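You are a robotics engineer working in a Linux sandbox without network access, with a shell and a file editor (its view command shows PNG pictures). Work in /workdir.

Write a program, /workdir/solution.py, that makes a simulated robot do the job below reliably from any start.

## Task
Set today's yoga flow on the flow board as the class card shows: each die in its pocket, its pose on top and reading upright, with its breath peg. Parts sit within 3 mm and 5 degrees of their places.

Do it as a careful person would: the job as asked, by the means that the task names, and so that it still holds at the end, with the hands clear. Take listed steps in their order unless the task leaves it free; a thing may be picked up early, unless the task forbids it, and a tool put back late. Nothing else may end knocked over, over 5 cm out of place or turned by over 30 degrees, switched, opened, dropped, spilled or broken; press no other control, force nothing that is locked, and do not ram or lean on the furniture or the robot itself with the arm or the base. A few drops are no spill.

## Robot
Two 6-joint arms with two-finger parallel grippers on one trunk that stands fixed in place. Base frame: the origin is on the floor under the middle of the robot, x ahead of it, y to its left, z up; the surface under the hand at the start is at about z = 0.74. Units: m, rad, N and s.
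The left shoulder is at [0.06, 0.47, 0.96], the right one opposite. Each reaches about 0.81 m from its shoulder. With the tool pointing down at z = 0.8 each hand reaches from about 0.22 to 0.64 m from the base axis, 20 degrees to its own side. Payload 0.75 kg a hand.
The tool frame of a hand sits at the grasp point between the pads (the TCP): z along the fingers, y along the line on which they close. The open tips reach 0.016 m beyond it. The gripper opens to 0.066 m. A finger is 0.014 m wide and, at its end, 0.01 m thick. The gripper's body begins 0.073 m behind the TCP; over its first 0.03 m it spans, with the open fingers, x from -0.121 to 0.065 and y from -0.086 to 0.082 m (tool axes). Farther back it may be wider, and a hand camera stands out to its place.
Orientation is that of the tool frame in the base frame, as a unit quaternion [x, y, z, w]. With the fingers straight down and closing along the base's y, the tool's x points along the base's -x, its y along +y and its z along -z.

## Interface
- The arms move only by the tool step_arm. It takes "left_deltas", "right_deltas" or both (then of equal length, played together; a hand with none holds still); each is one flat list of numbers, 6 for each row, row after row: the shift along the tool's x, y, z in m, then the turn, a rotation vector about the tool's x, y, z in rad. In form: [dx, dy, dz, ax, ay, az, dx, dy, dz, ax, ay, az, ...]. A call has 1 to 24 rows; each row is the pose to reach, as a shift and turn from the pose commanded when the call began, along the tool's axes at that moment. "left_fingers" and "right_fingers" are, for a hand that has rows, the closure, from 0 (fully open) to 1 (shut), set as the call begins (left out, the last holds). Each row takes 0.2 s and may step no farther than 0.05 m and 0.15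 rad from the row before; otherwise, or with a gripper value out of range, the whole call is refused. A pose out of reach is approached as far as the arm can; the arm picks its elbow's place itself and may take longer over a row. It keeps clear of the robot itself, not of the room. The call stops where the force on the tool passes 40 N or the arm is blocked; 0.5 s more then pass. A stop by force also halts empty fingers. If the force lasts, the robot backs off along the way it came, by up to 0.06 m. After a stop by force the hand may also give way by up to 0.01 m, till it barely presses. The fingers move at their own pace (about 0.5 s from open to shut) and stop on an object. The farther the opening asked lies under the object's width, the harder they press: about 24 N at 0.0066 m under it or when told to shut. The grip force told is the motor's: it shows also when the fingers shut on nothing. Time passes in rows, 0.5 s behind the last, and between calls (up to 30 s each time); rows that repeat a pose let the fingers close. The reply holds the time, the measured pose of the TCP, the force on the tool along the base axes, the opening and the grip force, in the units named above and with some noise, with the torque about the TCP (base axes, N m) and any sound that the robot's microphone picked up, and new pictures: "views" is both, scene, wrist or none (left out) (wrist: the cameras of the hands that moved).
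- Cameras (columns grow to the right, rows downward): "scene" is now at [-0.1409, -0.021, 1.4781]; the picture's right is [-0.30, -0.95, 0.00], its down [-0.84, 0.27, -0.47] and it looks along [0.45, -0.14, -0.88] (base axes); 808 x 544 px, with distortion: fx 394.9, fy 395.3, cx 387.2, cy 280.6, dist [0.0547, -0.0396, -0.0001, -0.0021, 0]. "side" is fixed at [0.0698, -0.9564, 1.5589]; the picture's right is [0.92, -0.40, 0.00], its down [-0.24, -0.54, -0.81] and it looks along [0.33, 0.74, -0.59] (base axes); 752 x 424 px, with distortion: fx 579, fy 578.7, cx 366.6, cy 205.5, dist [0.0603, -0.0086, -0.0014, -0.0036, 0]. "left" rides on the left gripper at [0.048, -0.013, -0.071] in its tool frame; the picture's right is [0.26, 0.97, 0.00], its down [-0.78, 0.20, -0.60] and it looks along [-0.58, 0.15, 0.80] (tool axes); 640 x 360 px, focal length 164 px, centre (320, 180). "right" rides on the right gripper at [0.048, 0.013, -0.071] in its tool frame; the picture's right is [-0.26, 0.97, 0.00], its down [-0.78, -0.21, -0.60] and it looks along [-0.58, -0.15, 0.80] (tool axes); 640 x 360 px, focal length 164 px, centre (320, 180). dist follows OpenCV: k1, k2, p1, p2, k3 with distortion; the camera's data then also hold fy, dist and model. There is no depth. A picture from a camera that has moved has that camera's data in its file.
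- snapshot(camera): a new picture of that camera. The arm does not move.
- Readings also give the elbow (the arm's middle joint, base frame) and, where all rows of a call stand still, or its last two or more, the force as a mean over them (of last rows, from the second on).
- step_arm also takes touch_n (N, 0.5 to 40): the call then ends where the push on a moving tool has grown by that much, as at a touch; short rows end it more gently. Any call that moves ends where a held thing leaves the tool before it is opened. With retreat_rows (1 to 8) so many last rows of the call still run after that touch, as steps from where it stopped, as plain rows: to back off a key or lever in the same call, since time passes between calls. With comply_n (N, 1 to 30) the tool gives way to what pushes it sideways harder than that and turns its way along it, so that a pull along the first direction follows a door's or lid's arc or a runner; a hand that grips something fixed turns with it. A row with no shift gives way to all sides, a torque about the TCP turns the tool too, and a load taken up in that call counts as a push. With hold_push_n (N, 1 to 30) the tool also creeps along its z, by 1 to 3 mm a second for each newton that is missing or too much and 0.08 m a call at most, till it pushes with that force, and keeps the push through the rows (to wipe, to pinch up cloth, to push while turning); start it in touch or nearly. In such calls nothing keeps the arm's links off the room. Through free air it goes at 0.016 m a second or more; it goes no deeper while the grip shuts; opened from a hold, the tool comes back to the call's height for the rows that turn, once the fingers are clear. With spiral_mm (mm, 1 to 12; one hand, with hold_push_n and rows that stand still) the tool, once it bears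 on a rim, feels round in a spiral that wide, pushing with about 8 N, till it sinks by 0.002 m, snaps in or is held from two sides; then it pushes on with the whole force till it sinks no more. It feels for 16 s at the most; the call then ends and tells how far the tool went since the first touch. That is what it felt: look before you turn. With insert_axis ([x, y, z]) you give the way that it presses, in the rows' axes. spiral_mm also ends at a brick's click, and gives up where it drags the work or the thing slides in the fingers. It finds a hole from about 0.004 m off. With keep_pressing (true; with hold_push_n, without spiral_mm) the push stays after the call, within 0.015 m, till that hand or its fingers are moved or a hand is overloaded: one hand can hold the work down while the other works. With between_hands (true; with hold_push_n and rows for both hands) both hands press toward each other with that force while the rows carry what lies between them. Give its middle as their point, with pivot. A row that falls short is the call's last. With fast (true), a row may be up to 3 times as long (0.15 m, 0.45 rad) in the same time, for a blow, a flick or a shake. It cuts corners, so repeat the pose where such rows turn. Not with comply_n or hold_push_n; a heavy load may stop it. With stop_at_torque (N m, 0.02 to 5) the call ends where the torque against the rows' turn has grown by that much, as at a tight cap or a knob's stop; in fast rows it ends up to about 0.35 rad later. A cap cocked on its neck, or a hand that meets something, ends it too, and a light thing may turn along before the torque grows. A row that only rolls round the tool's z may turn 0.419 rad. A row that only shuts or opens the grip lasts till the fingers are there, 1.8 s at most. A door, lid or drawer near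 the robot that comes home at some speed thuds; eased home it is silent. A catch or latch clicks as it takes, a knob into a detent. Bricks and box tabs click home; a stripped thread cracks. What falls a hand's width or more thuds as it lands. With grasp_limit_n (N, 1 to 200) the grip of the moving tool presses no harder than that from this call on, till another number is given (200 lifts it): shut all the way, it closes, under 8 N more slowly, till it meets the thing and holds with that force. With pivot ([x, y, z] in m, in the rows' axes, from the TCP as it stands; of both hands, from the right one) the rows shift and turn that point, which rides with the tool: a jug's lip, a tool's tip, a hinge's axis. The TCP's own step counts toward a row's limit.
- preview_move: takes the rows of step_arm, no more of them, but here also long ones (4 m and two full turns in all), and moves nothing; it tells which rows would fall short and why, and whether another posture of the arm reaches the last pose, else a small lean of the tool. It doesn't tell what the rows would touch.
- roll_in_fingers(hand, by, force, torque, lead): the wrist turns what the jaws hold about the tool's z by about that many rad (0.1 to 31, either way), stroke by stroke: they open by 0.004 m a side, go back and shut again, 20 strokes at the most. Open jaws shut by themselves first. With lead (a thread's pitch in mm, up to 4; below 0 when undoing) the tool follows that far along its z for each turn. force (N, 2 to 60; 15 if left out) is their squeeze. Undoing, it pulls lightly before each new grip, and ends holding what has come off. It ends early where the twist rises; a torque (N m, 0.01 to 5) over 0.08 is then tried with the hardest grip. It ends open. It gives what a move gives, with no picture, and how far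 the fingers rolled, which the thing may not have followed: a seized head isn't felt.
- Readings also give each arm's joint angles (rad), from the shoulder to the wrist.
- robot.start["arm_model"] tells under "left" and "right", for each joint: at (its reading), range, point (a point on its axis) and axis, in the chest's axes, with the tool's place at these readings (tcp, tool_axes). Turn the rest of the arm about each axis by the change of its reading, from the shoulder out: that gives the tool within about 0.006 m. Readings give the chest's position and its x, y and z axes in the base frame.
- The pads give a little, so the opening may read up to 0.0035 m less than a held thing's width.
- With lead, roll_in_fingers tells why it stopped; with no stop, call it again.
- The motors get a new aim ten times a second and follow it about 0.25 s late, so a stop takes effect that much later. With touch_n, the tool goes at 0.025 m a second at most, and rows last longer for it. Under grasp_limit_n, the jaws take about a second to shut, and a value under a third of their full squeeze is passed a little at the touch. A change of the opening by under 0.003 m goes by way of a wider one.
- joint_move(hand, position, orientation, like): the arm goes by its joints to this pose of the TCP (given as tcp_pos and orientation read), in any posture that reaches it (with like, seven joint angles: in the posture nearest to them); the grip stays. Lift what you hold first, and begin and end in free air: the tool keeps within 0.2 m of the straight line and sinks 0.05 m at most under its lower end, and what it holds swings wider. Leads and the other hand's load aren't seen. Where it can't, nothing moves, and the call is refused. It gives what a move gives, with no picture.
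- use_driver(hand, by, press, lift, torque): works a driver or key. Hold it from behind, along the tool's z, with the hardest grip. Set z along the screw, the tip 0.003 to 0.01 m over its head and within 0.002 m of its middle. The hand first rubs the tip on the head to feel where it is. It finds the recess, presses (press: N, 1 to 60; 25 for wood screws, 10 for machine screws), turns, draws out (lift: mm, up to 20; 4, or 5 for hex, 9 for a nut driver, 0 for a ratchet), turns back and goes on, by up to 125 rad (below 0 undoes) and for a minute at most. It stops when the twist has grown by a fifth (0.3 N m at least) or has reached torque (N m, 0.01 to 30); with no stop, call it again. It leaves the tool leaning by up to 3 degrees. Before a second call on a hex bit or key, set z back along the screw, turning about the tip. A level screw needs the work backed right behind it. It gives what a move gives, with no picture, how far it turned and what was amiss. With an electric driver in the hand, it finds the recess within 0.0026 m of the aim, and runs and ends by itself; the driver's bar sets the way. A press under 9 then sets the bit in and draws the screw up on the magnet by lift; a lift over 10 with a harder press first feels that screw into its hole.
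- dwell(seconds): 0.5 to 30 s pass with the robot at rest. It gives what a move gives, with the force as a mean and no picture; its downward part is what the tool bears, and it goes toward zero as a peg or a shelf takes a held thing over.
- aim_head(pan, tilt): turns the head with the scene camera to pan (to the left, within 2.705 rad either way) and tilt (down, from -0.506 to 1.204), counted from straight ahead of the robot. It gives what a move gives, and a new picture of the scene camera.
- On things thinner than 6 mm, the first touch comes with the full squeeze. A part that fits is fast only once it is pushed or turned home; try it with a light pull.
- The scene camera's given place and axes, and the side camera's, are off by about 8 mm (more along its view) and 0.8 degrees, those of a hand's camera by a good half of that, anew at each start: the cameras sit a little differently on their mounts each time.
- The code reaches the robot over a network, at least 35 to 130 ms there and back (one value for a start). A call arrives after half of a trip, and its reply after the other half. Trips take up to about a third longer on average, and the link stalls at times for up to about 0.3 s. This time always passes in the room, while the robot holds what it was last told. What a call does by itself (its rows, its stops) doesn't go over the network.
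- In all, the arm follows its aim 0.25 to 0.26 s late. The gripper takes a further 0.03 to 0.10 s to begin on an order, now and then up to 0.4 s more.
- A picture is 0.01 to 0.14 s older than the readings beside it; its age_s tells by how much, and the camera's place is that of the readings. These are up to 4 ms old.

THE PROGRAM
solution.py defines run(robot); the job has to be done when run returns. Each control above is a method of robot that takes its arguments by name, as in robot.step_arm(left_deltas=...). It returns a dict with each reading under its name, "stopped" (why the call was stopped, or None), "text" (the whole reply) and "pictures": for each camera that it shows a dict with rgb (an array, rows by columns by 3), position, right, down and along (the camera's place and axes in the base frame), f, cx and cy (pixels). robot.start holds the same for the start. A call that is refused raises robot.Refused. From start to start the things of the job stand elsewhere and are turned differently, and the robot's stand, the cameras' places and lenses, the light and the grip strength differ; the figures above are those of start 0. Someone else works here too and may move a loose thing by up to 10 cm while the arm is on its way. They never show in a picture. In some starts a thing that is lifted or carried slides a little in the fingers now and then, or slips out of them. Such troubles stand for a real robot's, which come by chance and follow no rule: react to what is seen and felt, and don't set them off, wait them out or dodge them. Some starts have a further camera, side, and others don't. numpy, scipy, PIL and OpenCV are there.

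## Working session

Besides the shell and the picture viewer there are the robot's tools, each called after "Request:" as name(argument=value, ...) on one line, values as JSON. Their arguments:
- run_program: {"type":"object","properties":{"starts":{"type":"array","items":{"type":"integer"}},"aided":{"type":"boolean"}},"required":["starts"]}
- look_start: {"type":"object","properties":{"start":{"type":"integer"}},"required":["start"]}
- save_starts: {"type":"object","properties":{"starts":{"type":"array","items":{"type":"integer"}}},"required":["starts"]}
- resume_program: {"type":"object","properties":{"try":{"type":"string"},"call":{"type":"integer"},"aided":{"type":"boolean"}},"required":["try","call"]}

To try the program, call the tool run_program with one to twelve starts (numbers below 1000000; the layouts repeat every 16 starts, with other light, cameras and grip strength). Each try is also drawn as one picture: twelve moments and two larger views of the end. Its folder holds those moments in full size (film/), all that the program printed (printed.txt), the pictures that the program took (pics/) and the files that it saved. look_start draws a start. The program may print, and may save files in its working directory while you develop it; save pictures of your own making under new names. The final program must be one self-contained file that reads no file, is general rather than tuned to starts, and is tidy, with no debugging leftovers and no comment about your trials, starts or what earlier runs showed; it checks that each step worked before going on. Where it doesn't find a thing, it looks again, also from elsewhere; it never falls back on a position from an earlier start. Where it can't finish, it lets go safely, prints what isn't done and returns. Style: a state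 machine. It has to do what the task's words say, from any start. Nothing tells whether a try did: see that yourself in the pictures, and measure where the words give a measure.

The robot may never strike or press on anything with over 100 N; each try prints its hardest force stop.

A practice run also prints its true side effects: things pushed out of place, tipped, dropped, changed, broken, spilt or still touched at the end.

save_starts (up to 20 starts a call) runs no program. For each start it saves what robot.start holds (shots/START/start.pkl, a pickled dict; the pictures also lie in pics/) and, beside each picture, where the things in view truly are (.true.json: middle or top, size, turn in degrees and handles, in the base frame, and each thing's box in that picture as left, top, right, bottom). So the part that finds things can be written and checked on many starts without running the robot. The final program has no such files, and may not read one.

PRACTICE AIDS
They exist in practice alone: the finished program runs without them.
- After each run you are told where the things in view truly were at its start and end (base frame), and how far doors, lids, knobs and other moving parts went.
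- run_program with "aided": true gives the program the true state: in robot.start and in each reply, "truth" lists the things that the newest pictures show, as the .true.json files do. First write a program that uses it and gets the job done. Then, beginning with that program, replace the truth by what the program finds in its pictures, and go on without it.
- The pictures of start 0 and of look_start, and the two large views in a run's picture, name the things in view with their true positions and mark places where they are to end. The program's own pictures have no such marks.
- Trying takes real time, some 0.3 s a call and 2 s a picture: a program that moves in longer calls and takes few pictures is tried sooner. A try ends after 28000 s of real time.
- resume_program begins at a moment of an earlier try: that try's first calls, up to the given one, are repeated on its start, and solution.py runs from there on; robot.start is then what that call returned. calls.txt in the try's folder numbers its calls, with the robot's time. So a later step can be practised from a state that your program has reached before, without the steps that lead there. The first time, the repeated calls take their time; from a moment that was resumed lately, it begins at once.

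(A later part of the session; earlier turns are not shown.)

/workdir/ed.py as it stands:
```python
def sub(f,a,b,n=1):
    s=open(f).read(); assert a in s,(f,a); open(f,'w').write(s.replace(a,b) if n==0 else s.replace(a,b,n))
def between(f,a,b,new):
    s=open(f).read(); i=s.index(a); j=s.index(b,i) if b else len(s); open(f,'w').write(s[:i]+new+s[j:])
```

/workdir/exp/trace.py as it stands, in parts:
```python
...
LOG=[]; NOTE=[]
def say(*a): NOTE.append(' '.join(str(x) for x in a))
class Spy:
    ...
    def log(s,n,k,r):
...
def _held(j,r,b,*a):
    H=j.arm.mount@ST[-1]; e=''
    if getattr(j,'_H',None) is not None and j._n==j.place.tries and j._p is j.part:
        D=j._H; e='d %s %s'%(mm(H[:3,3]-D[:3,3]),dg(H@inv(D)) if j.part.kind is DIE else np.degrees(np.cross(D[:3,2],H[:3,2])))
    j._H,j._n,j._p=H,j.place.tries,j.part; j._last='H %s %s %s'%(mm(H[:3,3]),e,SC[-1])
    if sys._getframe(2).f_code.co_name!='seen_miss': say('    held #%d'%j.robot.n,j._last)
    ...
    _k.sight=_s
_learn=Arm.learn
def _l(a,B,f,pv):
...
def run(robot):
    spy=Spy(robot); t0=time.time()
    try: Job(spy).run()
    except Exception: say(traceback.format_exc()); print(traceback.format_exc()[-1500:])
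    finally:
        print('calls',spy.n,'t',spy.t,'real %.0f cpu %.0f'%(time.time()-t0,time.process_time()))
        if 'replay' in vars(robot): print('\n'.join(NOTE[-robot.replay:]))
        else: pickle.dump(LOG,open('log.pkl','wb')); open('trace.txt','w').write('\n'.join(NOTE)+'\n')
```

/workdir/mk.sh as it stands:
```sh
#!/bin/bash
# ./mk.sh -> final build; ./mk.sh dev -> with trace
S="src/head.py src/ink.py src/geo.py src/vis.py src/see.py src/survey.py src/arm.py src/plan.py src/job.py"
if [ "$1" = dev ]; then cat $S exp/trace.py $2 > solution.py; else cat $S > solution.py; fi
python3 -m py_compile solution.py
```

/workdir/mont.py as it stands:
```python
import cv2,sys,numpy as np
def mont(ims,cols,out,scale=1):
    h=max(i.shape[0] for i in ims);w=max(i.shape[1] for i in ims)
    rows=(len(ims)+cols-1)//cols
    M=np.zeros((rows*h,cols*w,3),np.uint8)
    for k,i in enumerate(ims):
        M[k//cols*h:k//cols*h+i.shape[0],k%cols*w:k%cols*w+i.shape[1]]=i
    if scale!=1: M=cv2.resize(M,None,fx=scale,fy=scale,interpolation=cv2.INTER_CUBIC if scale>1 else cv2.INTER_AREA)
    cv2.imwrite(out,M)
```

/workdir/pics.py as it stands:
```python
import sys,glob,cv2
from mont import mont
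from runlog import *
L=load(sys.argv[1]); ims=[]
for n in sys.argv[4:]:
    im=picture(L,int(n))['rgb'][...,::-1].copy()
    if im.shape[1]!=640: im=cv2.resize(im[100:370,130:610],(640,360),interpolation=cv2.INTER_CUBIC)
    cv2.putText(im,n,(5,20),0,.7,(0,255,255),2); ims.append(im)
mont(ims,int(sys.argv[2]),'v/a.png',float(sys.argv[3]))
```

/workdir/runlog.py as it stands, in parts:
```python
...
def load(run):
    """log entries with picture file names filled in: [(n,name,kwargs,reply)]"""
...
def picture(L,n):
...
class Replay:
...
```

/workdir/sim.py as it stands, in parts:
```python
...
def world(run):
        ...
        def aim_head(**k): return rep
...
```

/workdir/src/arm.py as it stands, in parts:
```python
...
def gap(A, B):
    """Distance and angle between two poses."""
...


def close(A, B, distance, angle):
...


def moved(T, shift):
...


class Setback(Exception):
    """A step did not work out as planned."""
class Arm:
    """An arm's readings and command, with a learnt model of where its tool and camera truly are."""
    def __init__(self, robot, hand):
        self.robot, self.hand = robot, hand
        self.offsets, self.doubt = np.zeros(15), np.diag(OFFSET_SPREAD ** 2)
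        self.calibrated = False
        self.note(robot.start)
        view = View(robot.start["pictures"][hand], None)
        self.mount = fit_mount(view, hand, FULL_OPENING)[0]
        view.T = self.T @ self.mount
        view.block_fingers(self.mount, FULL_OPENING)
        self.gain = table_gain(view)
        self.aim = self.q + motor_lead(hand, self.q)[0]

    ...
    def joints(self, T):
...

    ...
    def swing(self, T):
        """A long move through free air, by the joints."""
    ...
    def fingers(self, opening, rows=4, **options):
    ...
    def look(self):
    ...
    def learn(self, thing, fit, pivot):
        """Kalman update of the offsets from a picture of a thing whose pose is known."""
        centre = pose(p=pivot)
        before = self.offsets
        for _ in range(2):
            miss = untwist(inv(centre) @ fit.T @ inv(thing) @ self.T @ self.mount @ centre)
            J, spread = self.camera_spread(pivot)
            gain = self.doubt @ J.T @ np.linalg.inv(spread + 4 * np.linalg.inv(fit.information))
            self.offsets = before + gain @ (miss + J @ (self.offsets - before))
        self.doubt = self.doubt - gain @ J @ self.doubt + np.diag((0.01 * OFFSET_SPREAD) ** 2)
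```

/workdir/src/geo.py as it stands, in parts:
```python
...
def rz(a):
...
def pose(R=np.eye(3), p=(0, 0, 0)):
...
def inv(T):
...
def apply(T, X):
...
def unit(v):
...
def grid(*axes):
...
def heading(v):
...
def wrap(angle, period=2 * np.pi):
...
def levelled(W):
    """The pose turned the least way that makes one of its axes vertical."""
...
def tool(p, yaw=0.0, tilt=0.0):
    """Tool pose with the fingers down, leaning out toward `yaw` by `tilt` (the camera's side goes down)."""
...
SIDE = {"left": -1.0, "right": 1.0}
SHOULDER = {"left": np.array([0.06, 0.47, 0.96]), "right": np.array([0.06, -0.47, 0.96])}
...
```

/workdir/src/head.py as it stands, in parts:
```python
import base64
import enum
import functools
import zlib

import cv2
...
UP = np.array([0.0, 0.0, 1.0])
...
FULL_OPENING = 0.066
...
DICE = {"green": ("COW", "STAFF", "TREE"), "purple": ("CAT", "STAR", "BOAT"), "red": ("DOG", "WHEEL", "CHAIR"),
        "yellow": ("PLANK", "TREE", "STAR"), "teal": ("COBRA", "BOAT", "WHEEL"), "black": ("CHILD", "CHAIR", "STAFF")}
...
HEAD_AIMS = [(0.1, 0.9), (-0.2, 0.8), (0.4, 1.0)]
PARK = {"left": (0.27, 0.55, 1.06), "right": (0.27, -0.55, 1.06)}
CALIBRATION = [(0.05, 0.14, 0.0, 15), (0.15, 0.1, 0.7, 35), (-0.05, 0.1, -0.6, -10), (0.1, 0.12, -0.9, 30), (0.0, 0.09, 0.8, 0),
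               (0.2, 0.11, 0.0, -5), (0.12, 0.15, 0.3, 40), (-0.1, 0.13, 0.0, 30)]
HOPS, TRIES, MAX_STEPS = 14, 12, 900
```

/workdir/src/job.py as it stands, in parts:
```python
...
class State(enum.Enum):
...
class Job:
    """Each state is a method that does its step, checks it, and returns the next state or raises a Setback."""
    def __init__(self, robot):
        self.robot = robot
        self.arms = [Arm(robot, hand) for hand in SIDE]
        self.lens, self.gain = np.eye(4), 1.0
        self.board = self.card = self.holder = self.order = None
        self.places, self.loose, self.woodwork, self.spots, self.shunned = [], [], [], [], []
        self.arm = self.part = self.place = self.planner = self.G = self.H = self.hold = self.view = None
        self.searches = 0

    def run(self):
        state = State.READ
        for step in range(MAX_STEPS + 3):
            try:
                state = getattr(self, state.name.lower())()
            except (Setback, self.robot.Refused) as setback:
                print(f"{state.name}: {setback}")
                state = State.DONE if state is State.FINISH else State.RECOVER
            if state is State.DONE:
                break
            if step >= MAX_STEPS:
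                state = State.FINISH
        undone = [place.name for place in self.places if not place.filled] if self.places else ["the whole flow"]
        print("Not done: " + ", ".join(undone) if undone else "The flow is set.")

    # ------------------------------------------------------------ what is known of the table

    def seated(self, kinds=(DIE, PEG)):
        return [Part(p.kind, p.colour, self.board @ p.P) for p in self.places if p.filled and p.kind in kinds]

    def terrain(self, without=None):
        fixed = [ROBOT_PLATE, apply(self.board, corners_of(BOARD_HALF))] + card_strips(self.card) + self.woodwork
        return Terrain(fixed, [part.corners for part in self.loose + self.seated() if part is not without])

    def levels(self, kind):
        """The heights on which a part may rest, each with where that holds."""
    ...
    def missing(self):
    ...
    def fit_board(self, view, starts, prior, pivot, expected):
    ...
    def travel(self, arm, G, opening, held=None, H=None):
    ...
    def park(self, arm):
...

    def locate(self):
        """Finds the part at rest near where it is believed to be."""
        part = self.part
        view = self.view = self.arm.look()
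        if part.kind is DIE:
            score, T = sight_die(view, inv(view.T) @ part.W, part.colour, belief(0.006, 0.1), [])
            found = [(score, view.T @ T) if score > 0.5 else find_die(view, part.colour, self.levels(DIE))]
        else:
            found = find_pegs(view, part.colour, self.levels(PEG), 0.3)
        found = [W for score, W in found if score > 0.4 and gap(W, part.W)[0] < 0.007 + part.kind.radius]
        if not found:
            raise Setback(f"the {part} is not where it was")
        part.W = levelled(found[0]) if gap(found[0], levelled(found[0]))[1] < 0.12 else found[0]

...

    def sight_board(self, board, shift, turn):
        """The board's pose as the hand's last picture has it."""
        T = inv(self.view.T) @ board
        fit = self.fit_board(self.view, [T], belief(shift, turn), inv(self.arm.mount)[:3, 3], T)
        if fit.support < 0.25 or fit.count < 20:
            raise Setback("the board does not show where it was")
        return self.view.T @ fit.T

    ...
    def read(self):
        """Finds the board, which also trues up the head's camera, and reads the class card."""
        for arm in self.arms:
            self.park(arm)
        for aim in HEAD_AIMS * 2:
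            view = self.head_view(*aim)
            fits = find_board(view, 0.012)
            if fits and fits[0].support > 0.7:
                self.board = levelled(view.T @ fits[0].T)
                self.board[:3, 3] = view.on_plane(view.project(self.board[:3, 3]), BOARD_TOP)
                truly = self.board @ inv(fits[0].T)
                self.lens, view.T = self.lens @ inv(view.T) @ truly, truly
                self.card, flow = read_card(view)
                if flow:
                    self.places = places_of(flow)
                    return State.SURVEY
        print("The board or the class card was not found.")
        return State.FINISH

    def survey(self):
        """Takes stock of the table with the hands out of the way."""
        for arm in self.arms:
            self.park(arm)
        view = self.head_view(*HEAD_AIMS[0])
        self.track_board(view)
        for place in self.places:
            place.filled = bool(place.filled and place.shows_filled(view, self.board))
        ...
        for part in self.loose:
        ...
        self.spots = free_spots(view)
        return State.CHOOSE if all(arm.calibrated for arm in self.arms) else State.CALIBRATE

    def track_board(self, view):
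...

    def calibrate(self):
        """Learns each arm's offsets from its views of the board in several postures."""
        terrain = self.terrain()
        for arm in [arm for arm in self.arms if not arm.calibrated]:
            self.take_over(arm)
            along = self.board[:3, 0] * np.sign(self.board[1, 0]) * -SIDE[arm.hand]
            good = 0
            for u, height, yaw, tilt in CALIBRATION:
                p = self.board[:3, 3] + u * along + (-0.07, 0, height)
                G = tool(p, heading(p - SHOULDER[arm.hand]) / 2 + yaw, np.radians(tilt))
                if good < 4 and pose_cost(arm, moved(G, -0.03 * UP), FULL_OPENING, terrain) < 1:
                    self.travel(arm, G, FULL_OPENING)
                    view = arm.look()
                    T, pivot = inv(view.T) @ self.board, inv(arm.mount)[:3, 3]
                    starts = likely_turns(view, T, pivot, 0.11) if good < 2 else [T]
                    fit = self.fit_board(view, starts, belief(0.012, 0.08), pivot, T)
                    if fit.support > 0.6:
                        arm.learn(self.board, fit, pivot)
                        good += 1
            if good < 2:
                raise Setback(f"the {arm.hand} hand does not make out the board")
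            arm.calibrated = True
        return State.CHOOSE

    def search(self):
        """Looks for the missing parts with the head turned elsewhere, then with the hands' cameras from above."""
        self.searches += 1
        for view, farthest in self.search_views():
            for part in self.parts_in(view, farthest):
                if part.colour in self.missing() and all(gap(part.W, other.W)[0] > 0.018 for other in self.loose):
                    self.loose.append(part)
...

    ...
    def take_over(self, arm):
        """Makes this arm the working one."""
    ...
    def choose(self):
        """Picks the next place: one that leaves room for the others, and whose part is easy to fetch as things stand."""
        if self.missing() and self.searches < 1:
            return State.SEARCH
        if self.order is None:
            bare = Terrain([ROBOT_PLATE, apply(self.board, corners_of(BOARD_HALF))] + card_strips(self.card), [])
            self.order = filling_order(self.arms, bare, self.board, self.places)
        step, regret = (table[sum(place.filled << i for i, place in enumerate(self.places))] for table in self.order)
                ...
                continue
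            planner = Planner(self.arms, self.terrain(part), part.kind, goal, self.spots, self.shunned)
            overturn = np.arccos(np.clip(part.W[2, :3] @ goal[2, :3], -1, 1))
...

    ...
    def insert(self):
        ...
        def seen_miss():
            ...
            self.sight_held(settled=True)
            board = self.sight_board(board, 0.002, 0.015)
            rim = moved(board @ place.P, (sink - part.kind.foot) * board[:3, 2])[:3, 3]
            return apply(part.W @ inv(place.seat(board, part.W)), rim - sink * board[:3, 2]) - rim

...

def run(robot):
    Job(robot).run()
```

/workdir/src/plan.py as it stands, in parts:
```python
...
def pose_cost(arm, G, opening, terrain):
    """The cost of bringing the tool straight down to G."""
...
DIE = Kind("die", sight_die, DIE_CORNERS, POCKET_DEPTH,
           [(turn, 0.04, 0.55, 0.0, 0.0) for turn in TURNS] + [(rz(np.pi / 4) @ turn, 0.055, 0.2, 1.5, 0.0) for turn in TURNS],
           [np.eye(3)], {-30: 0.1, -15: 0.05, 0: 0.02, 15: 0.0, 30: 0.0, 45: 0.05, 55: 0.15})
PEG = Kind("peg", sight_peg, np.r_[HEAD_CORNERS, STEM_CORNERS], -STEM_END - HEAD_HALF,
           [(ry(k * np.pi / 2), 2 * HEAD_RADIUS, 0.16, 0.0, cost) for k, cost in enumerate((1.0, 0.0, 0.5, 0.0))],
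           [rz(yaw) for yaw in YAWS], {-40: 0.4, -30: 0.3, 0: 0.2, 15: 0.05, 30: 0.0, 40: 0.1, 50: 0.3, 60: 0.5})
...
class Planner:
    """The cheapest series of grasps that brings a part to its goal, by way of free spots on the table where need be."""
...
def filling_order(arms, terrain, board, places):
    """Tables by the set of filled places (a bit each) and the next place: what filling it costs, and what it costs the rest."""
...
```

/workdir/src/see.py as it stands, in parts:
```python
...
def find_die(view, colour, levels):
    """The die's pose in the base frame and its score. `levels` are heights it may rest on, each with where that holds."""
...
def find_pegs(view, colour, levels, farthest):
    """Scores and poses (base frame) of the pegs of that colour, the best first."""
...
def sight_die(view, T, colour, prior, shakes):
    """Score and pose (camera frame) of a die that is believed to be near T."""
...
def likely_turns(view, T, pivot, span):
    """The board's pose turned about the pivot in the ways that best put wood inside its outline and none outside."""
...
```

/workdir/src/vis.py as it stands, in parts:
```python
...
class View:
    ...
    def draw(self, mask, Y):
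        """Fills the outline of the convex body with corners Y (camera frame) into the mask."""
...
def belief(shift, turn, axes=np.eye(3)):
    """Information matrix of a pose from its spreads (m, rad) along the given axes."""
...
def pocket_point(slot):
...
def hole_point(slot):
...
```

View /workdir/v/a.png

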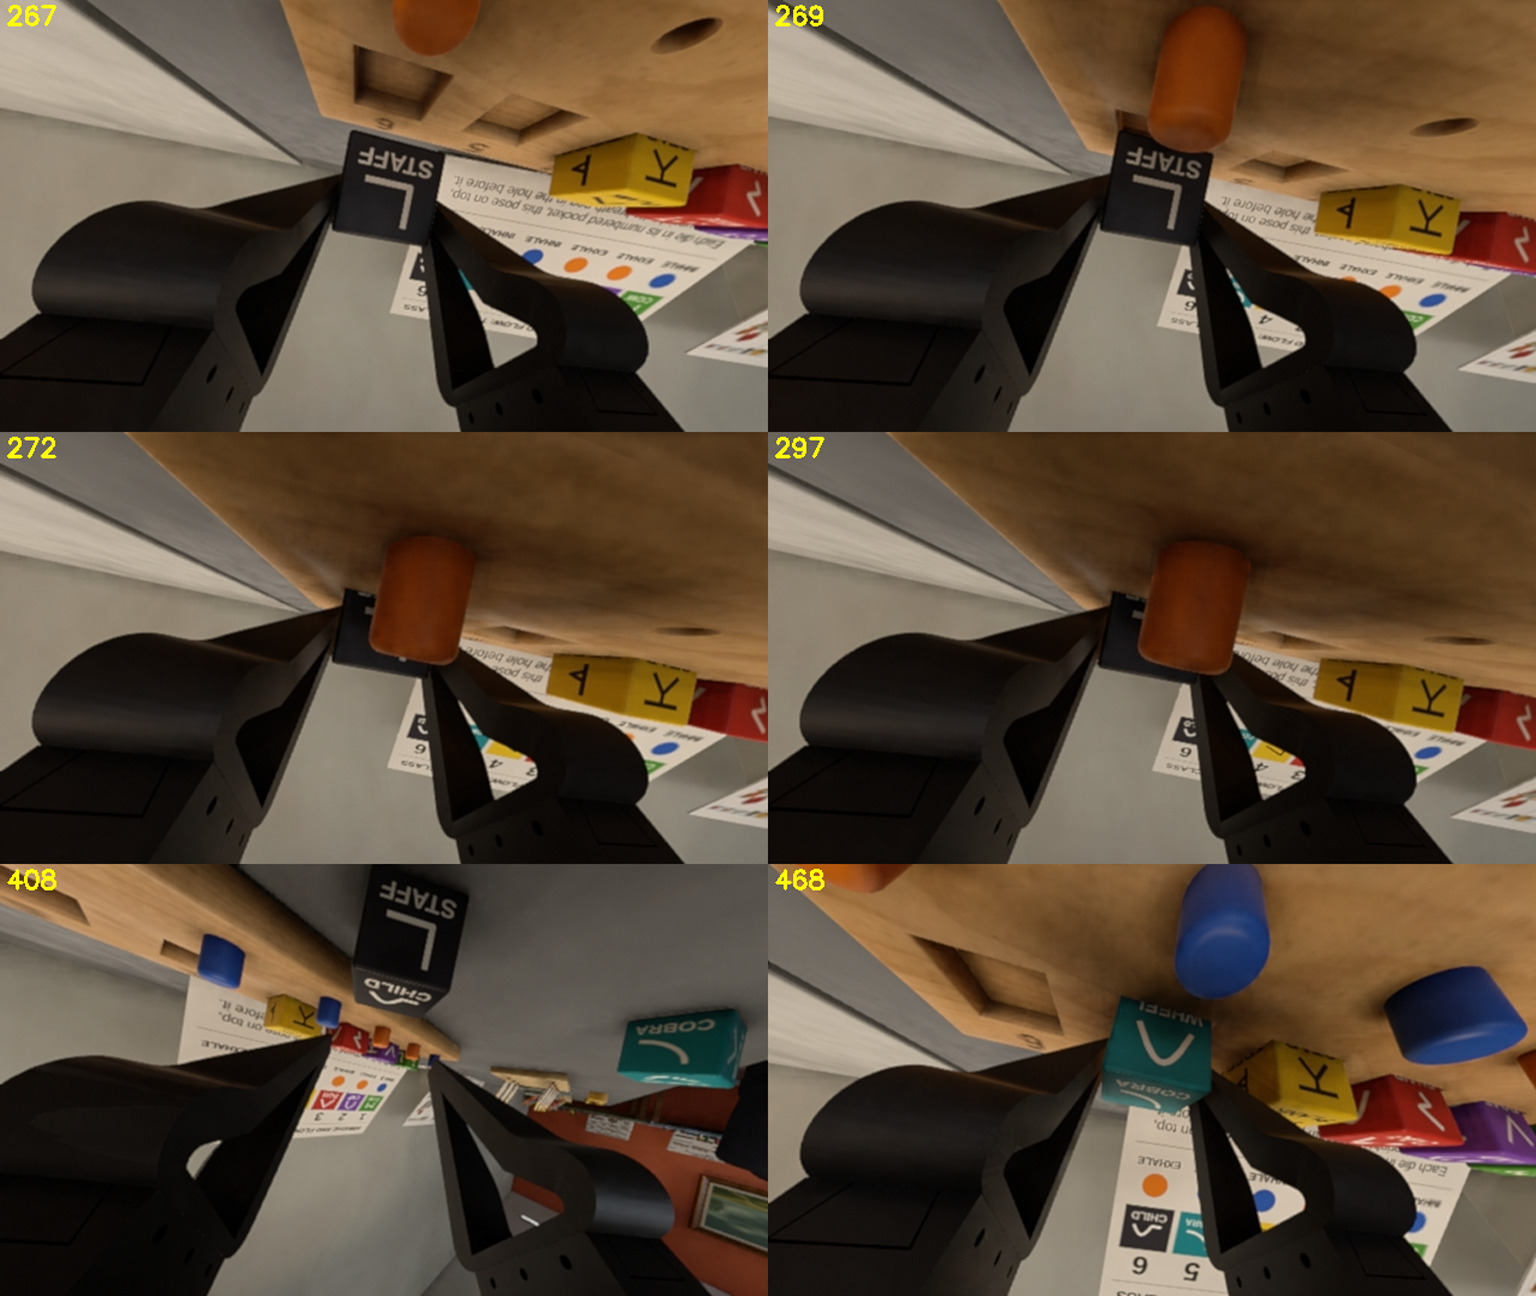

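```bash
cd /workdir; tail -n 5 runs/012_start25/printed.txt; tail -n 3 runs/012_start13/printed.txt; head -40 runs/012_start13/trace.txt; cat runs/012_start20/trace.txt | tail -20; python3 pics.py 012_start13 3 .8 4 $(python3 - <<'E'
from runlog import *
L=load('012_start13'); print(*[n for n,nm,k,r in L if nm=='snapshot'][:8])
E
)
```

```text
INSERT: the black die does not sit in the fingers as it should
INSERT: the black die does not sit in the fingers as it should
INSERT: the black die does not sit in the fingers as it should
Not done: pocket 6
calls 655 t 1415.5 real 1269 cpu 302
CALIBRATE: the right hand does not make out the board
Not done: pocket 1, pocket 2, pocket 3, pocket 4, pocket 5, pocket 6, hole 1, hole 2, hole 3, hole 4, hole 5, hole 6
calls 914 t 2725.7 real 3170 cpu 1701
read #3 t=6 ->SURVEY 
survey #4 t=8 ->CALIBRATE gre pur red yel tea bla blu blu blu ora ora ora board [ 606.9  199.2] -80.0 spots 5
    cal left [-17.5   7.8   4.3] [ 2.   0.2 -2.3] 0.83/273
    cal left [-2.4  1.6  1.7] [-2.   0.8 -0.1] 0.89/123
    cal left [-0.3  1.2  0.6] [ 0.4 -0.2 -0.2] 0.83/265
    cal left [-1.1 -0.9 -1.8] [-0.1  0.5 -0. ] 0.85/192
  !! calibrate #15 the right hand does not make out the board
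recover #17 t=44 ->SURVEY 
survey #18 t=45 ->CALIBRATE gre pur red yel tea bla blu blu blu ora ora ora board [ 606.9  199.2] -80.0 spots 5
  !! calibrate #18 the right hand does not make out the board
recover #20 t=54 ->SURVEY 
survey #21 t=55 ->CALIBRATE gre pur red yel tea bla blu blu blu ora ora ora board [ 606.9  199.2] -80.0 spots 5
  !! calibrate #21 the right hand does not make out the board
recover #23 t=64 ->SURVEY 
survey #24 t=65 ->CALIBRATE gre pur red yel tea bla blu blu blu ora ora ora board [ 606.9  199.2] -80.0 spots 5
  !! calibrate #24 the right hand does not make out the board
recover #26 t=73 ->SURVEY 
survey #27 t=74 ->CALIBRATE gre pur red yel tea bla blu blu blu ora ora ora board [ 606.9  199.2] -80.0 spots 5
  !! calibrate #27 the right hand does not make out the board
recover #29 t=82 ->SURVEY 
survey #30 t=84 ->CALIBRATE gre pur red yel tea bla blu blu blu ora ora ora board [ 606.9  199.2] -80.0 spots 5
  !! calibrate #30 the right hand does not make out the board
recover #32 t=91 ->SURVEY 
survey #33 t=92 ->CALIBRATE gre pur red yel tea bla blu blu blu ora ora ora board [ 606.9  199.2] -80.0 spots 5
  !! calibrate #33 the right hand does not make out the board
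recover #35 t=100 ->SURVEY 
survey #36 t=101 ->CALIBRATE gre pur red yel tea bla blu blu blu ora ora ora board [ 606.9  199.2] -80.0 spots 5
  !! calibrate #36 the right hand does not make out the board
recover #38 t=109 ->SURVEY 
survey #39 t=110 ->CALIBRATE gre pur red yel tea bla blu blu blu ora ora ora board [ 606.9  199.2] -80.0 spots 5
  !! calibrate #39 the right hand does not make out the board
recover #41 t=118 ->SURVEY 
survey #42 t=119 ->CALIBRATE gre pur red yel tea bla blu blu blu ora ora ora board [ 606.9  199.2] -80.0 spots 5
  !! calibrate #42 the right hand does not make out the board
recover #44 t=128 ->SURVEY 
survey #45 t=129 ->CALIBRATE gre pur red yel tea bla blu blu blu ora ora ora board [ 606.9  199.2] -80.0 spots 5
  !! calibrate #45 the right hand does not make out the board
recover #47 t=136 ->SURVEY 
survey #48 t=138 ->CALIBRATE gre pur red yel tea bla blu blu blu ora ora ora board [ 606.9  199.2] -80.0 spots 5
  !! calibrate #48 the right hand does not make out the board
  File "solution.py", line 1921, in g
    try: r=f(self,*a,**k)
           ~^^^^^^^^^^^^^
  File "solution.py", line 1593, in read
    self.park(arm)
    ~~~~~~~~~^^^^^
  File "solution.py", line 1541, in park
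    self.travel(arm, G, FULL_OPENING)
    ~~~~~~~~~~~^^^^^^^^^^^^^^^^^^^^^^
  File "solution.py", line 1532, in travel
    path = route(arm, G, self.terrain(held), points)
                         ~~~~~~~~~~~~^^^^^^
  File "solution.py", line 1482, in terrain
    fixed = [ROBOT_PLATE, apply(self.board, corners_of(BOARD_HALF))] + card_strips(self.card) + self.woodwork
                          ~~~~~^^^^^^^^^^^^^^^^^^^^^^^^^^^^^^^^^^^^
  File "solution.py", line 121, in apply
    return X @ T[:3, :3].T + T[:3, 3]
               ~^^^^^^^^
TypeError: 'NoneType' object is not subscriptable
```

View /workdir/v/a.png

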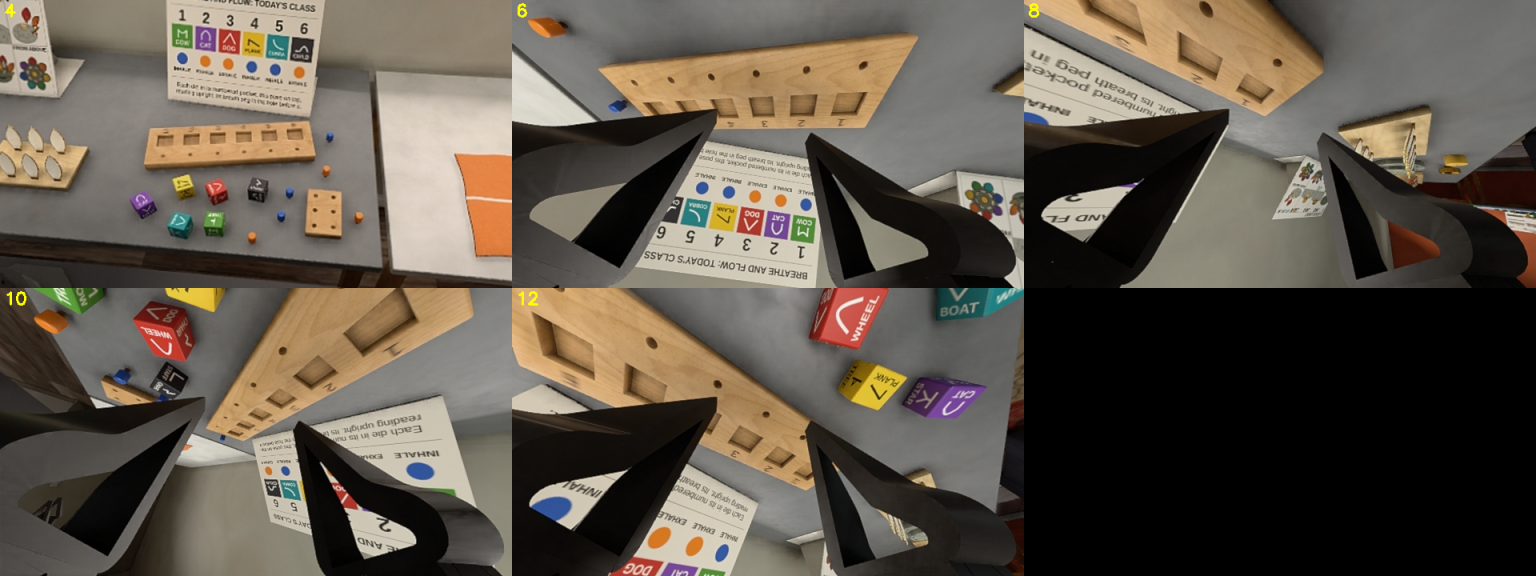

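```bash
cd /workdir; ls runs/012_start25 runs/012_start25/film; cat sim.py; cat t34.py; nproc
```

```text
runs/012_start25:
calls.txt
film
film.png
log.pkl
pics
printed.txt
solution.py
trace.txt

runs/012_start25/film:
00_0s.png
01_64s.png
02_121s.png
03_215s.png
04_305s.png
05_451s.png
06_628s.png
07_753s.png
08_907s.png
09_1072s.png
10_1254s.png
11_1415s.png
# kinematic rehearsal of the planner on the saved surveys
from dev import *
def world(run):
    L=pickle.load(open(run+'/log.pkl','rb')); s=int(run.split('start')[1])
    rep=[r for tag,n,k,r in L if n=='aim_head'][0]
    class R:
        start=pickle.load(open(f'shots/{s%16}/start.pkl','rb')); Refused=RuntimeError
        def aim_head(**k): return rep
    j=Job(R); j.park=lambda a:None
    for a in j.arms: a.q=a.joints(tool(PARK[a.hand]))
    assert j.read() is State.SURVEY; j.survey()
    tb=[t for t in rep['truth'] if 'board' in t['name']][0]
    for a in j.arms: a.offsets[6:8]=j.board[:2,3]-tb['centre'][:2]; a.offsets[0]=SIDE[a.hand]*0*wrap(heading(j.board[:3,0])-np.radians(tb['yaw']))
    return j
def desc(a,G): 
    z=G[:3,2]; y=G[:3,1]; yaw=heading(np.cross(y,UP)); tilt=np.degrees(np.arctan2(z@rz(yaw)[:,0],-z[2]))
    return '%s(%d,%d)'%(a.hand[0].upper(),np.degrees(yaw),round(tilt))
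if __name__=='__main__':
  for run in sorted(glob.glob(sys.argv[1]),key=lambda r:int(r.split('start')[1])%16):
    t0=time.time(); j=world(run); print('layout',int(run.split('start')[1])%16,'spots',len(j.spots),'parts',len(j.loose)); n=0
    while True:
        j.searches=9
        if j.choose() is not State.APPROACH: break
        out='  %-9s %-6s'%(j.place.name,j.part.colour); p=j.part
        for k in range(5):
            c,a,G,h=j.planner.pick(p.W)
            if a is None: out+=' NOPICK'; j.place.tries=99; break
            op=p.kind.opening(h); pts=gripper_points(a.hand,op); n+=1
            r=route(a,moved(G,HOVER*UP),j.terrain(),pts); out+=' | %.2f %s%s r%.1f%s'%(c,desc(a,G),'D'*(h>=24),j.planner.terrain.risk(apply(G,pts)),' NOROUTE'*(r is None))
            a.q=a.joints(moved(G,HOVER*UP)); H=p.kind.gripped(inv(G)@p.W); W,final=j.planner.put(a,H,h)
            if W is None: out+=' NOPUT'; j.place.tries=99; break
            G=W@inv(H); r=route(a,moved(G,HOVER*UP),j.terrain(p),np.r_[pts,apply(H,p.kind.corners)])
            out+=' > %s r%.1f s%.2f%s'%(desc(a,G),j.planner.terrain.risk(apply(G,pts)),strain(a.hand,a.joints(G)),' NOROUTE'*(r is None)); a.q=a.joints(moved(G,HOVER*UP))
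            p.W=p.kind.resting(levelled(W)[:3,:3],W[:3,3])
            if final:
                j.place.filled=True; j.loose.remove(p)
                if route(a,tool(PARK[a.hand]),j.terrain(),gripper_points(a.hand,.066)) is None: out+=' NOPARK'
                a.q=a.joints(tool(PARK[a.hand])); break
            out+=' [%d]'%np.degrees(gap(W,levelled(W))[1]) if p.kind is DIE else ' [%d]'%np.degrees(np.arccos(np.clip(W[2,2],-1,1)))
        print(out)
    print('  undone',[p.name for p in j.places if not p.filled],'grasps',n,'%.0fs'%(time.time()-t0))
from sim import *
for run in sys.argv[1:]:
    j=world(run); print(run,j.board[:3,3]*1e3,np.degrees(heading(j.board[:3,0])),'card foot',(inv(j.board)@j.card)[:3,3]*1e3)
    bare=Terrain([ROBOT_PLATE, apply(j.board, corners_of(BOARD_HALF))] + card_strips(j.card), []); nocard=Terrain([apply(j.board, corners_of(BOARD_HALF))], [])
    for p in j.places:
        out=[]
        for h,t,G in p.kind.grasps(j.board@p.P):
            for a in j.arms:
                c=pose_cost(a,G,p.kind.opening(h),nocard)
                if c<np.inf: out.append('%s%s %.1f q%.2f,%.2f'%(desc(a,G),'D'*(h>=24),pose_cost(a,G,p.kind.opening(h),bare),*a.joints(G)[1:3]))
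        if len(out)<5: print('  ',p.name,(j.board@p.P)[:2,3]*1e3,out[:12])
2
```

```bash
cd /workdir; python3 - <<'E'
import pickle
L=pickle.load(open('runs/012_start25/log.pkl','rb'))
r=[r for n,nm,k,r in L if nm=='aim_head'][-1]
for t in r['truth']: print(t)
print(r['text'][:1500])
E
```

```text
{'name': 'flow board', 'centre': [0.573, 0.17, 0.753], 'size': [0.43, 0.13, 0.026], 'yaw': -96.0, 'tilt': 0, 'foot_top_z': [0.74, 0.766]}
{'name': 'green pose die', 'centre': [0.608, 0.338, 0.774], 'size': [0.04, 0.04, 0.04], 'yaw': -96.0, 'tilt': 0, 'foot_top_z': [0.754, 0.794]}
{'name': 'purple pose die', 'centre': [0.601, 0.269, 0.774], 'size': [0.04, 0.04, 0.04], 'yaw': -96.0, 'tilt': 0, 'foot_top_z': [0.754, 0.794]}
{'name': 'red pose die', 'centre': [0.594, 0.202, 0.774], 'size': [0.04, 0.04, 0.04], 'yaw': -96.0, 'tilt': 0, 'foot_top_z': [0.754, 0.794]}
{'name': 'yellow pose die', 'centre': [0.585, 0.135, 0.774], 'size': [0.04, 0.04, 0.04], 'yaw': -96.0, 'tilt': 0, 'foot_top_z': [0.754, 0.794]}
{'name': 'teal pose die', 'centre': [0.579, 0.066, 0.774], 'size': [0.04, 0.04, 0.04], 'yaw': -96.0, 'tilt': 0, 'foot_top_z': [0.754, 0.794]}
{'name': 'black pose die', 'centre': [0.349, 0.073, 0.76], 'size': [0.04, 0.04, 0.04], 'yaw': 128.0, 'tilt': 0, 'foot_top_z': [0.74, 0.78]}
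{'name': 'blue breath peg', 'centre': [0.552, 0.343, 0.77], 'size': [0.018, 0.018, 0.031], 'yaw': 138.0, 'tilt': 0, 'foot_top_z': [0.755, 0.786]}
{'name': 'orange breath peg', 'centre': [0.537, 0.208, 0.77], 'size': [0.018, 0.018, 0.031], 'yaw': 154.0, 'tilt': 0, 'foot_top_z': [0.755, 0.786]}
{'name': 'orange breath peg', 'centre': [0.515, 0.005, 0.77], 'size': [0.018, 0.018, 0.031], 'yaw': -165.0, 'tilt': 0, 'foot_top_z': [0.755, 0.786]}
{'name': 'blue breath peg', 'centre': [0.523, 0.073, 0.77], 'size': [0.018, 0.018, 0.031], 'yaw': 114.0, 'tilt': 0, 'foot_top_z': [0.755, 0.786]}
{'name': 'blue breath peg', 'centre': [0.53, 0.141, 0.77], 'size': [0.018, 0.018, 0.031], 'yaw': -167.0, 'tilt': 0, 'foot_top_z': [0.755, 0.786]}
{'name': 'orange breath peg', 'centre': [0.545, 0.276, 0.77], 'size': [0.018, 0.018, 0.031], 'yaw': 17.0, 'tilt': 0, 'foot_top_z': [0.755, 0.786]}
{'name': 'white petal', 'centre': [0.43, 0.589, 0.784], 'size': [0.036, 0.021, 0.077], 'yaw': -90.0, 'tilt': 2, 'foot_top_z': [0.745, 0.823]}
{'name': 'white petal', 'centre': [0.43, 0.645, 0.784], 'size': [0.036, 0.021, 0.077], 'yaw': -90.0, 'tilt': 2, 'foot_top_z': [0.745, 0.823]}
{'name': 'white petal', 'centre': [0.43, 0.701, 0.784], 'size': [0.036, 0.021, 0.077], 'yaw': -90.0, 'tilt': 2, 'foot_top_z': [0.745, 0.823]}
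t: 1415.5
left_tcp_pos: [0.264, 0.5535, 1.058]
left_orientation: [0.007, 0.999, 0.017, -0.027]
left_force: [-1.1, -0.5, -0.9]
left_moment: [0.05, 0.02, -0.03]
left_width: 0.0659
left_gripper_force: 0.1
left_joint angles: [-0.344, -0.435, 0.0, 2.005, -0.051, 1.611, -0.36]
left_elbow: [-0.0077, 0.4448, 1.2549]
right_tcp_pos: [0.2612, -0.549, 1.0555]
right_orientation: [-0.002, 1.0, -0.006, -0.019]
right_force: [-0.4, 0.8, 0.2]
right_moment: [-0.03, -0.02, 0.03]
right_width: 0.066
right_gripper_force: 0.1
right_joint angles: [-0.351, -0.452, 0.0, 2.025, -0.026, 1.6, -0.356]
right_elbow: [-0.0146, -0.4439, 1.2561]
chest position: [-0.0, -0.0001, 0.96]
chest axes: [[1.0, 0.0, 0.0], [0.0, 1.0, 0.0], [0.0, 0.0, 1.0]]
head pan, tilt: [0.099, 0.899]
```

```bash
cd /workdir
python3 - <<'E'
from ed import *
f='src/job.py'
sub('src/head.py','HOPS, TRIES, MAX_STEPS = 14, 12, 900','HOPS, TRIES, MAX_SETBACKS = 14, 8, 30')
sub('src/head.py','import base64\n','import base64\nimport contextlib\n')
between(f,'    def run(self):','    # ------------------------------------------------------------ what is known','''    def run(self):
        state, setbacks = State.READ, 0
        while state is not State.DONE:
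            try:
                state = getattr(self, state.name.lower())()
            except (Setback, self.robot.Refused) as setback:
                print(f"{state.name}: {setback}")
                setbacks += 1
                state = State.RECOVER if setbacks < MAX_SETBACKS else State.FINISH if setbacks < MAX_SETBACKS + 3 else State.DONE
        undone = [place.name for place in self.places if not place.filled] if self.places else ["the whole flow"]
        print("Not done: " + ", ".join(undone) if undone else "The flow is set.")

''')
sub(f,'        self.searches = 0\n','        self.searches = self.calibrations = 0\n')
between(f,'    def locate(self):','    def sight_board(self','''    def look_at_part(self):
        """Takes a picture, blocks out what stands before the part, and gives the share of the part that this hides."""
        view = self.view = self.arm.look()
        own, before = np.zeros_like(view.blocked), np.zeros_like(view.blocked)
        view.draw(own, apply(inv(view.T), self.part.corners))
        for other in self.loose + self.seated():
            if gap(other.W, view.T)[0] < gap(self.part.W, view.T)[0] - 0.02:
                view.draw(before, apply(inv(view.T) @ other.W, 1.1 * other.kind.corners))
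        view.blocked |= before & cv2.dilate(own, np.ones((15, 15), np.uint8))
        return (own & before).sum() / (own.sum() + 1)

    def locate(self):
        """Finds the part at rest near where it is believed to be."""
        self.look_at_part()
        part, view = self.part, self.view
        if part.kind is DIE:
            score, T = sight_die(view, inv(view.T) @ part.W, part.colour, belief(0.006, 0.1), [])
            found = [(score, view.T @ T) if score > 0.5 else find_die(view, part.colour, self.levels(DIE))]
        else:
            found = find_pegs(view, part.colour, self.levels(PEG), 0.3)
        found = [W for score, W in found if score > 0.4 and gap(W, part.W)[0] < 0.007 + part.kind.radius]
        if not found:
            raise Setback(f"the {part} is not where it was")
        part.W = levelled(found[0]) if gap(found[0], levelled(found[0]))[1] < 0.12 else found[0]

    def sight_held(self, settled=False):
        """Looks at the part in the fingers. Once its pose there is settled, only a clear slide changes it."""
        arm, part = self.arm, self.part
        if abs(arm.width - part.kind.widths[self.hold]) > 0.007:
            raise Setback(f"the {part} is not in the fingers")
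        part.W = arm.T @ self.H
        if self.look_at_part() > 0.25:
            return
        slides = grid((-0.006, 0, 0.006), [0], (-0.006, 0, 0.006), [0], (-0.3, 0, 0.3), [0]) @ np.kron(np.eye(2), arm.mount[:3, :3])
        prior = belief((0.004, 0.0015, 0.004), (0.04, 0.08, 0.04), arm.mount[:3, :3].T)
        score, T = part.kind.sight(self.view, inv(arm.mount) @ self.H, part.colour, prior, slides)
        if score < 0.35:
            raise Setback(f"the {part} does not sit in the fingers as it should")
        if not settled or not close(arm.mount @ T, self.H, 0.0025, 0.08):
            self.H = arm.mount @ T
        part.W = arm.T @ self.H

''')
sub(f,'''        for arm in self.arms:
            self.park(arm)
        for aim in HEAD_AIMS * 2:''','''        for arm in self.arms:
            arm.swing(tool(PARK[arm.hand]))
        for aim in HEAD_AIMS * 2:''')
sub(f,'''        return State.CHOOSE if all(arm.calibrated for arm in self.arms) else State.CALIBRATE
''','''        return State.CALIBRATE if self.able_arms() != self.arms and self.calibrations < 2 else State.CHOOSE
''')
between(f,'    def calibrate(self):','    def search(self):','''    def calibrate(self):
        """Learns each arm's offsets from its views of the board in several postures."""
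        self.calibrations += 1
        for arm in self.arms:
            for G in self.board_outlooks(arm):
                if arm.lessons < 4:
                    self.take_over(arm)
                    self.travel(arm, G, FULL_OPENING)
                    view = arm.look()
                    T, pivot = inv(view.T) @ self.board, inv(arm.mount)[:3, 3]
                    starts = likely_turns(view, T, pivot, 0.11) if arm.lessons < 2 else [T]
                    fit = self.fit_board(view, starts, belief(0.012, 0.08), pivot, T)
                    if fit.support > 0.6:
                        arm.learn(self.board, fit, pivot)
        return State.CHOOSE if self.able_arms() == self.arms else State.SURVEY

    def board_outlooks(self, arm):
        """Tool poses from which the hand's camera sees the board, drawn toward the shoulder as far as they must be."""
        terrain = self.terrain()
        along = self.board[:3, 0] * np.sign(self.board[1, 0]) * -SIDE[arm.hand]
        for u, height, yaw, tilt in CALIBRATION:
            p = self.board[:3, 3] + u * along + (-0.07, 0, height)
            outward = unit((p - SHOULDER[arm.hand]) * (1, 1, 0))
            poses = (tool(p - back * outward, heading(outward) / 2 + yaw, np.radians(tilt)) for back in np.arange(6) * 0.03)
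            yield from itertools.islice((G for G in poses if pose_cost(arm, moved(G, -0.03 * UP), FULL_OPENING, terrain) < 1), 1)

    def able_arms(self):
        return [arm for arm in self.arms if arm.lessons >= 2]

''')
sub('src/head.py','import functools\n','import functools\nimport itertools\n')
sub('src/arm.py','        self.calibrated = False\n','        self.lessons = 0\n')
sub('src/arm.py','        self.doubt = self.doubt - gain','        self.lessons += 1\n        self.doubt = self.doubt - gain')
sub(f,'''        if self.missing() and self.searches < 1:
            return State.SEARCH
''','''        if not self.able_arms():
            print("Neither hand's camera makes out the board.")
            return State.FINISH
        if self.missing() and self.searches < 1:
            return State.SEARCH
''')
sub(f,'filling_order(self.arms,','filling_order(self.able_arms(),')
sub(f,'Planner(self.arms,','Planner(self.able_arms(),')
sub(f,'''        for arm in self.arms:
            self.take_over(arm)
            for x, y''','''        for arm in self.able_arms():
            self.take_over(arm)
            for x, y''')
sub(f,'''            board = self.sight_board(board, 0.002, 0.015)
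''','''            with contextlib.suppress(Setback):
                board = self.sight_board(board, 0.002, 0.015)
''')
sub('sim.py',"    for a in j.arms: a.q=a.joints(tool(PARK[a.hand]))","    for a in j.arms: a.q=a.joints(tool(PARK[a.hand])); a.swing=lambda T:None; a.lessons=4")
sub('exp/trace.py',"    try: Job(spy).run()\n","""    try:
        Job(spy).run()
        if robot.start.get('truth') is not None: verdict(spy)
""")
sub('exp/trace.py',"def run(robot):","""def verdict(spy):
    T=spy.aim_head(pan=.1,tilt=.9)['truth']; b=[t for t in T if t['name']=='flow board'][0]; B=pose(rz(np.radians(b['yaw'])),b['centre']); bad=[]
    for s,(c,p) in enumerate(zip(DICE,'blue orange orange blue blue orange'.split())):
        for nm,X in ((c+' pose die',pocket_point(s)+.021*UP),(p+' breath peg',hole_point(s)+.0175*UP)):
            if not any(t['name']==nm and np.linalg.norm(apply(B,X)-t['centre'])<.004 and abs(apply(B,X)[2]-t['centre'][2])<.0016 and t['tilt']<4 and ('peg' in nm or abs(wrap(t['yaw']-b['yaw'],360))<4) for t in T): bad.append((s+1,nm))
    print('VERDICT',bad or 'ok')
def run(robot):""")
sub('exp/trace.py',"    H=j.arm.mount@ST[-1]; e=''","    H=j.arm.mount@ST[-1] if ST else j.H; e=''")
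sub('exp/trace.py',"_learn=Arm.learn","""_lp=Job.look_at_part
def _lp2(j):
    s=_lp(j); CASES.append(dict(n=j.robot.n,why=sys._getframe(1).f_code.co_name,hand=j.arm.hand,T=j.arm.T,mount=j.arm.mount,gain=j.arm.gain,width=j.arm.width,H=j.H,kind=j.part.kind.name,colour=j.part.colour,W=j.part.W,board=j.board,place=j.place.name,filled=[p.filled for p in j.places],loose=[(p.kind.name,p.colour,p.W) for p in j.loose],holder=j.holder))
    if s>.05: say('    hidden %.2f'%s)
    return s
Job.look_at_part=_lp2; CASES=[]
_learn=Arm.learn""")
sub('exp/trace.py',"pickle.dump(LOG,open('log.pkl','wb'));","pickle.dump(LOG,open('log.pkl','wb')); pickle.dump(CASES,open('cases.pkl','wb'));")
E
cat > t40.py <<'E'
from sim import *
for run in sorted(glob.glob('runs/008_*')+glob.glob('runs/010_*'),key=lambda r:int(r.split('start')[1])%16):
    j=world(run); print(int(run.split('start')[1])%16,[[ '%.2f'%gap(G,j.board)[0] for G in j.board_outlooks(a)] for a in j.arms])
E
time python3 t40.py
```

```text
0 [['0.17', '0.20', '0.16', '0.17', '0.11', '0.24', '0.21', '0.18'], ['0.16', '0.19', '0.18', '0.17', '0.15', '0.24', '0.20', '0.18']]
1 [['0.17', '0.20', '0.14', '0.18', '0.11', '0.25', '0.21', '0.17'], ['0.27', '0.19', '0.29', '0.33', '0.22']]
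2 [['0.17', '0.20', '0.18', '0.17', '0.15', '0.24', '0.21', '0.17'], ['0.18', '0.19', '0.21', '0.17', '0.17', '0.24', '0.20', '0.18']]
3 [['0.16', '0.19', '0.17', '0.17', '0.11', '0.24', '0.20', '0.18'], ['0.20', '0.20', '0.20', '0.22', '0.24', '0.21', '0.20']]
4 [['0.17', '0.20', '0.14', '0.17', '0.11', '0.24', '0.21', '0.18'], ['0.22', '0.34', '0.22']]
5 [['0.18', '0.20', '0.18', '0.17', '0.25', '0.21', '0.17'], ['0.16', '0.19', '0.15', '0.17', '0.11', '0.23', '0.18']]
6 [['0.17', '0.20', '0.13', '0.17', '0.11', '0.24', '0.21', '0.18'], ['0.24', '0.19', '0.27', '0.29', '0.20']]
7 [['0.16', '0.19', '0.15', '0.17', '0.11', '0.23', '0.20', '0.18'], ['0.18', '0.20', '0.18', '0.19', '0.24', '0.21', '0.18']]
8 [['0.16', '0.19', '0.14', '0.17', '0.11', '0.23', '0.20', '0.18'], ['0.23', '0.20', '0.22', '0.27', '0.21']]
9 [['0.16', '0.19', '0.14', '0.17', '0.11', '0.23', '0.20', '0.18'], ['0.25', '0.20', '0.25', '0.30', '0.21']]
10 [['0.16', '0.19', '0.17', '0.17', '0.11', '0.23', '0.20', '0.18'], ['0.20', '0.20', '0.22', '0.22', '0.27', '0.21', '0.20']]
11 [['0.16', '0.19', '0.16', '0.17', '0.11', '0.23', '0.20', '0.18'], ['0.23', '0.20', '0.25', '0.27', '0.21']]
12 [['0.17', '0.20', '0.14', '0.17', '0.11', '0.24', '0.21', '0.18'], ['0.27', '0.19', '0.29', '0.34', '0.22']]
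13 [['0.17', '0.20', '0.14', '0.18', '0.11', '0.25', '0.21', '0.17'], ['0.27', '0.21', '0.29', '0.32', '0.22']]
14 [['0.16', '0.19', '0.16', '0.17', '0.13', '0.24', '0.20', '0.17'], ['0.16', '0.19', '0.16', '0.17', '0.13', '0.24', '0.17']]
15 [['0.16', '0.19', '0.15', '0.17', '0.11', '0.24', '0.20', '0.18'], ['0.22', '0.19', '0.24', '0.26', '0.21']]
real	1m54.595s
user	1m58.656s
sys	0m2.765s
```

```bash
cd /workdir; sed -i 's/for back in np.arange(6) \* 0.03/for back in np.arange(8) * 0.03/' src/job.py; ./mk.sh dev
```

```text
(no output)
```

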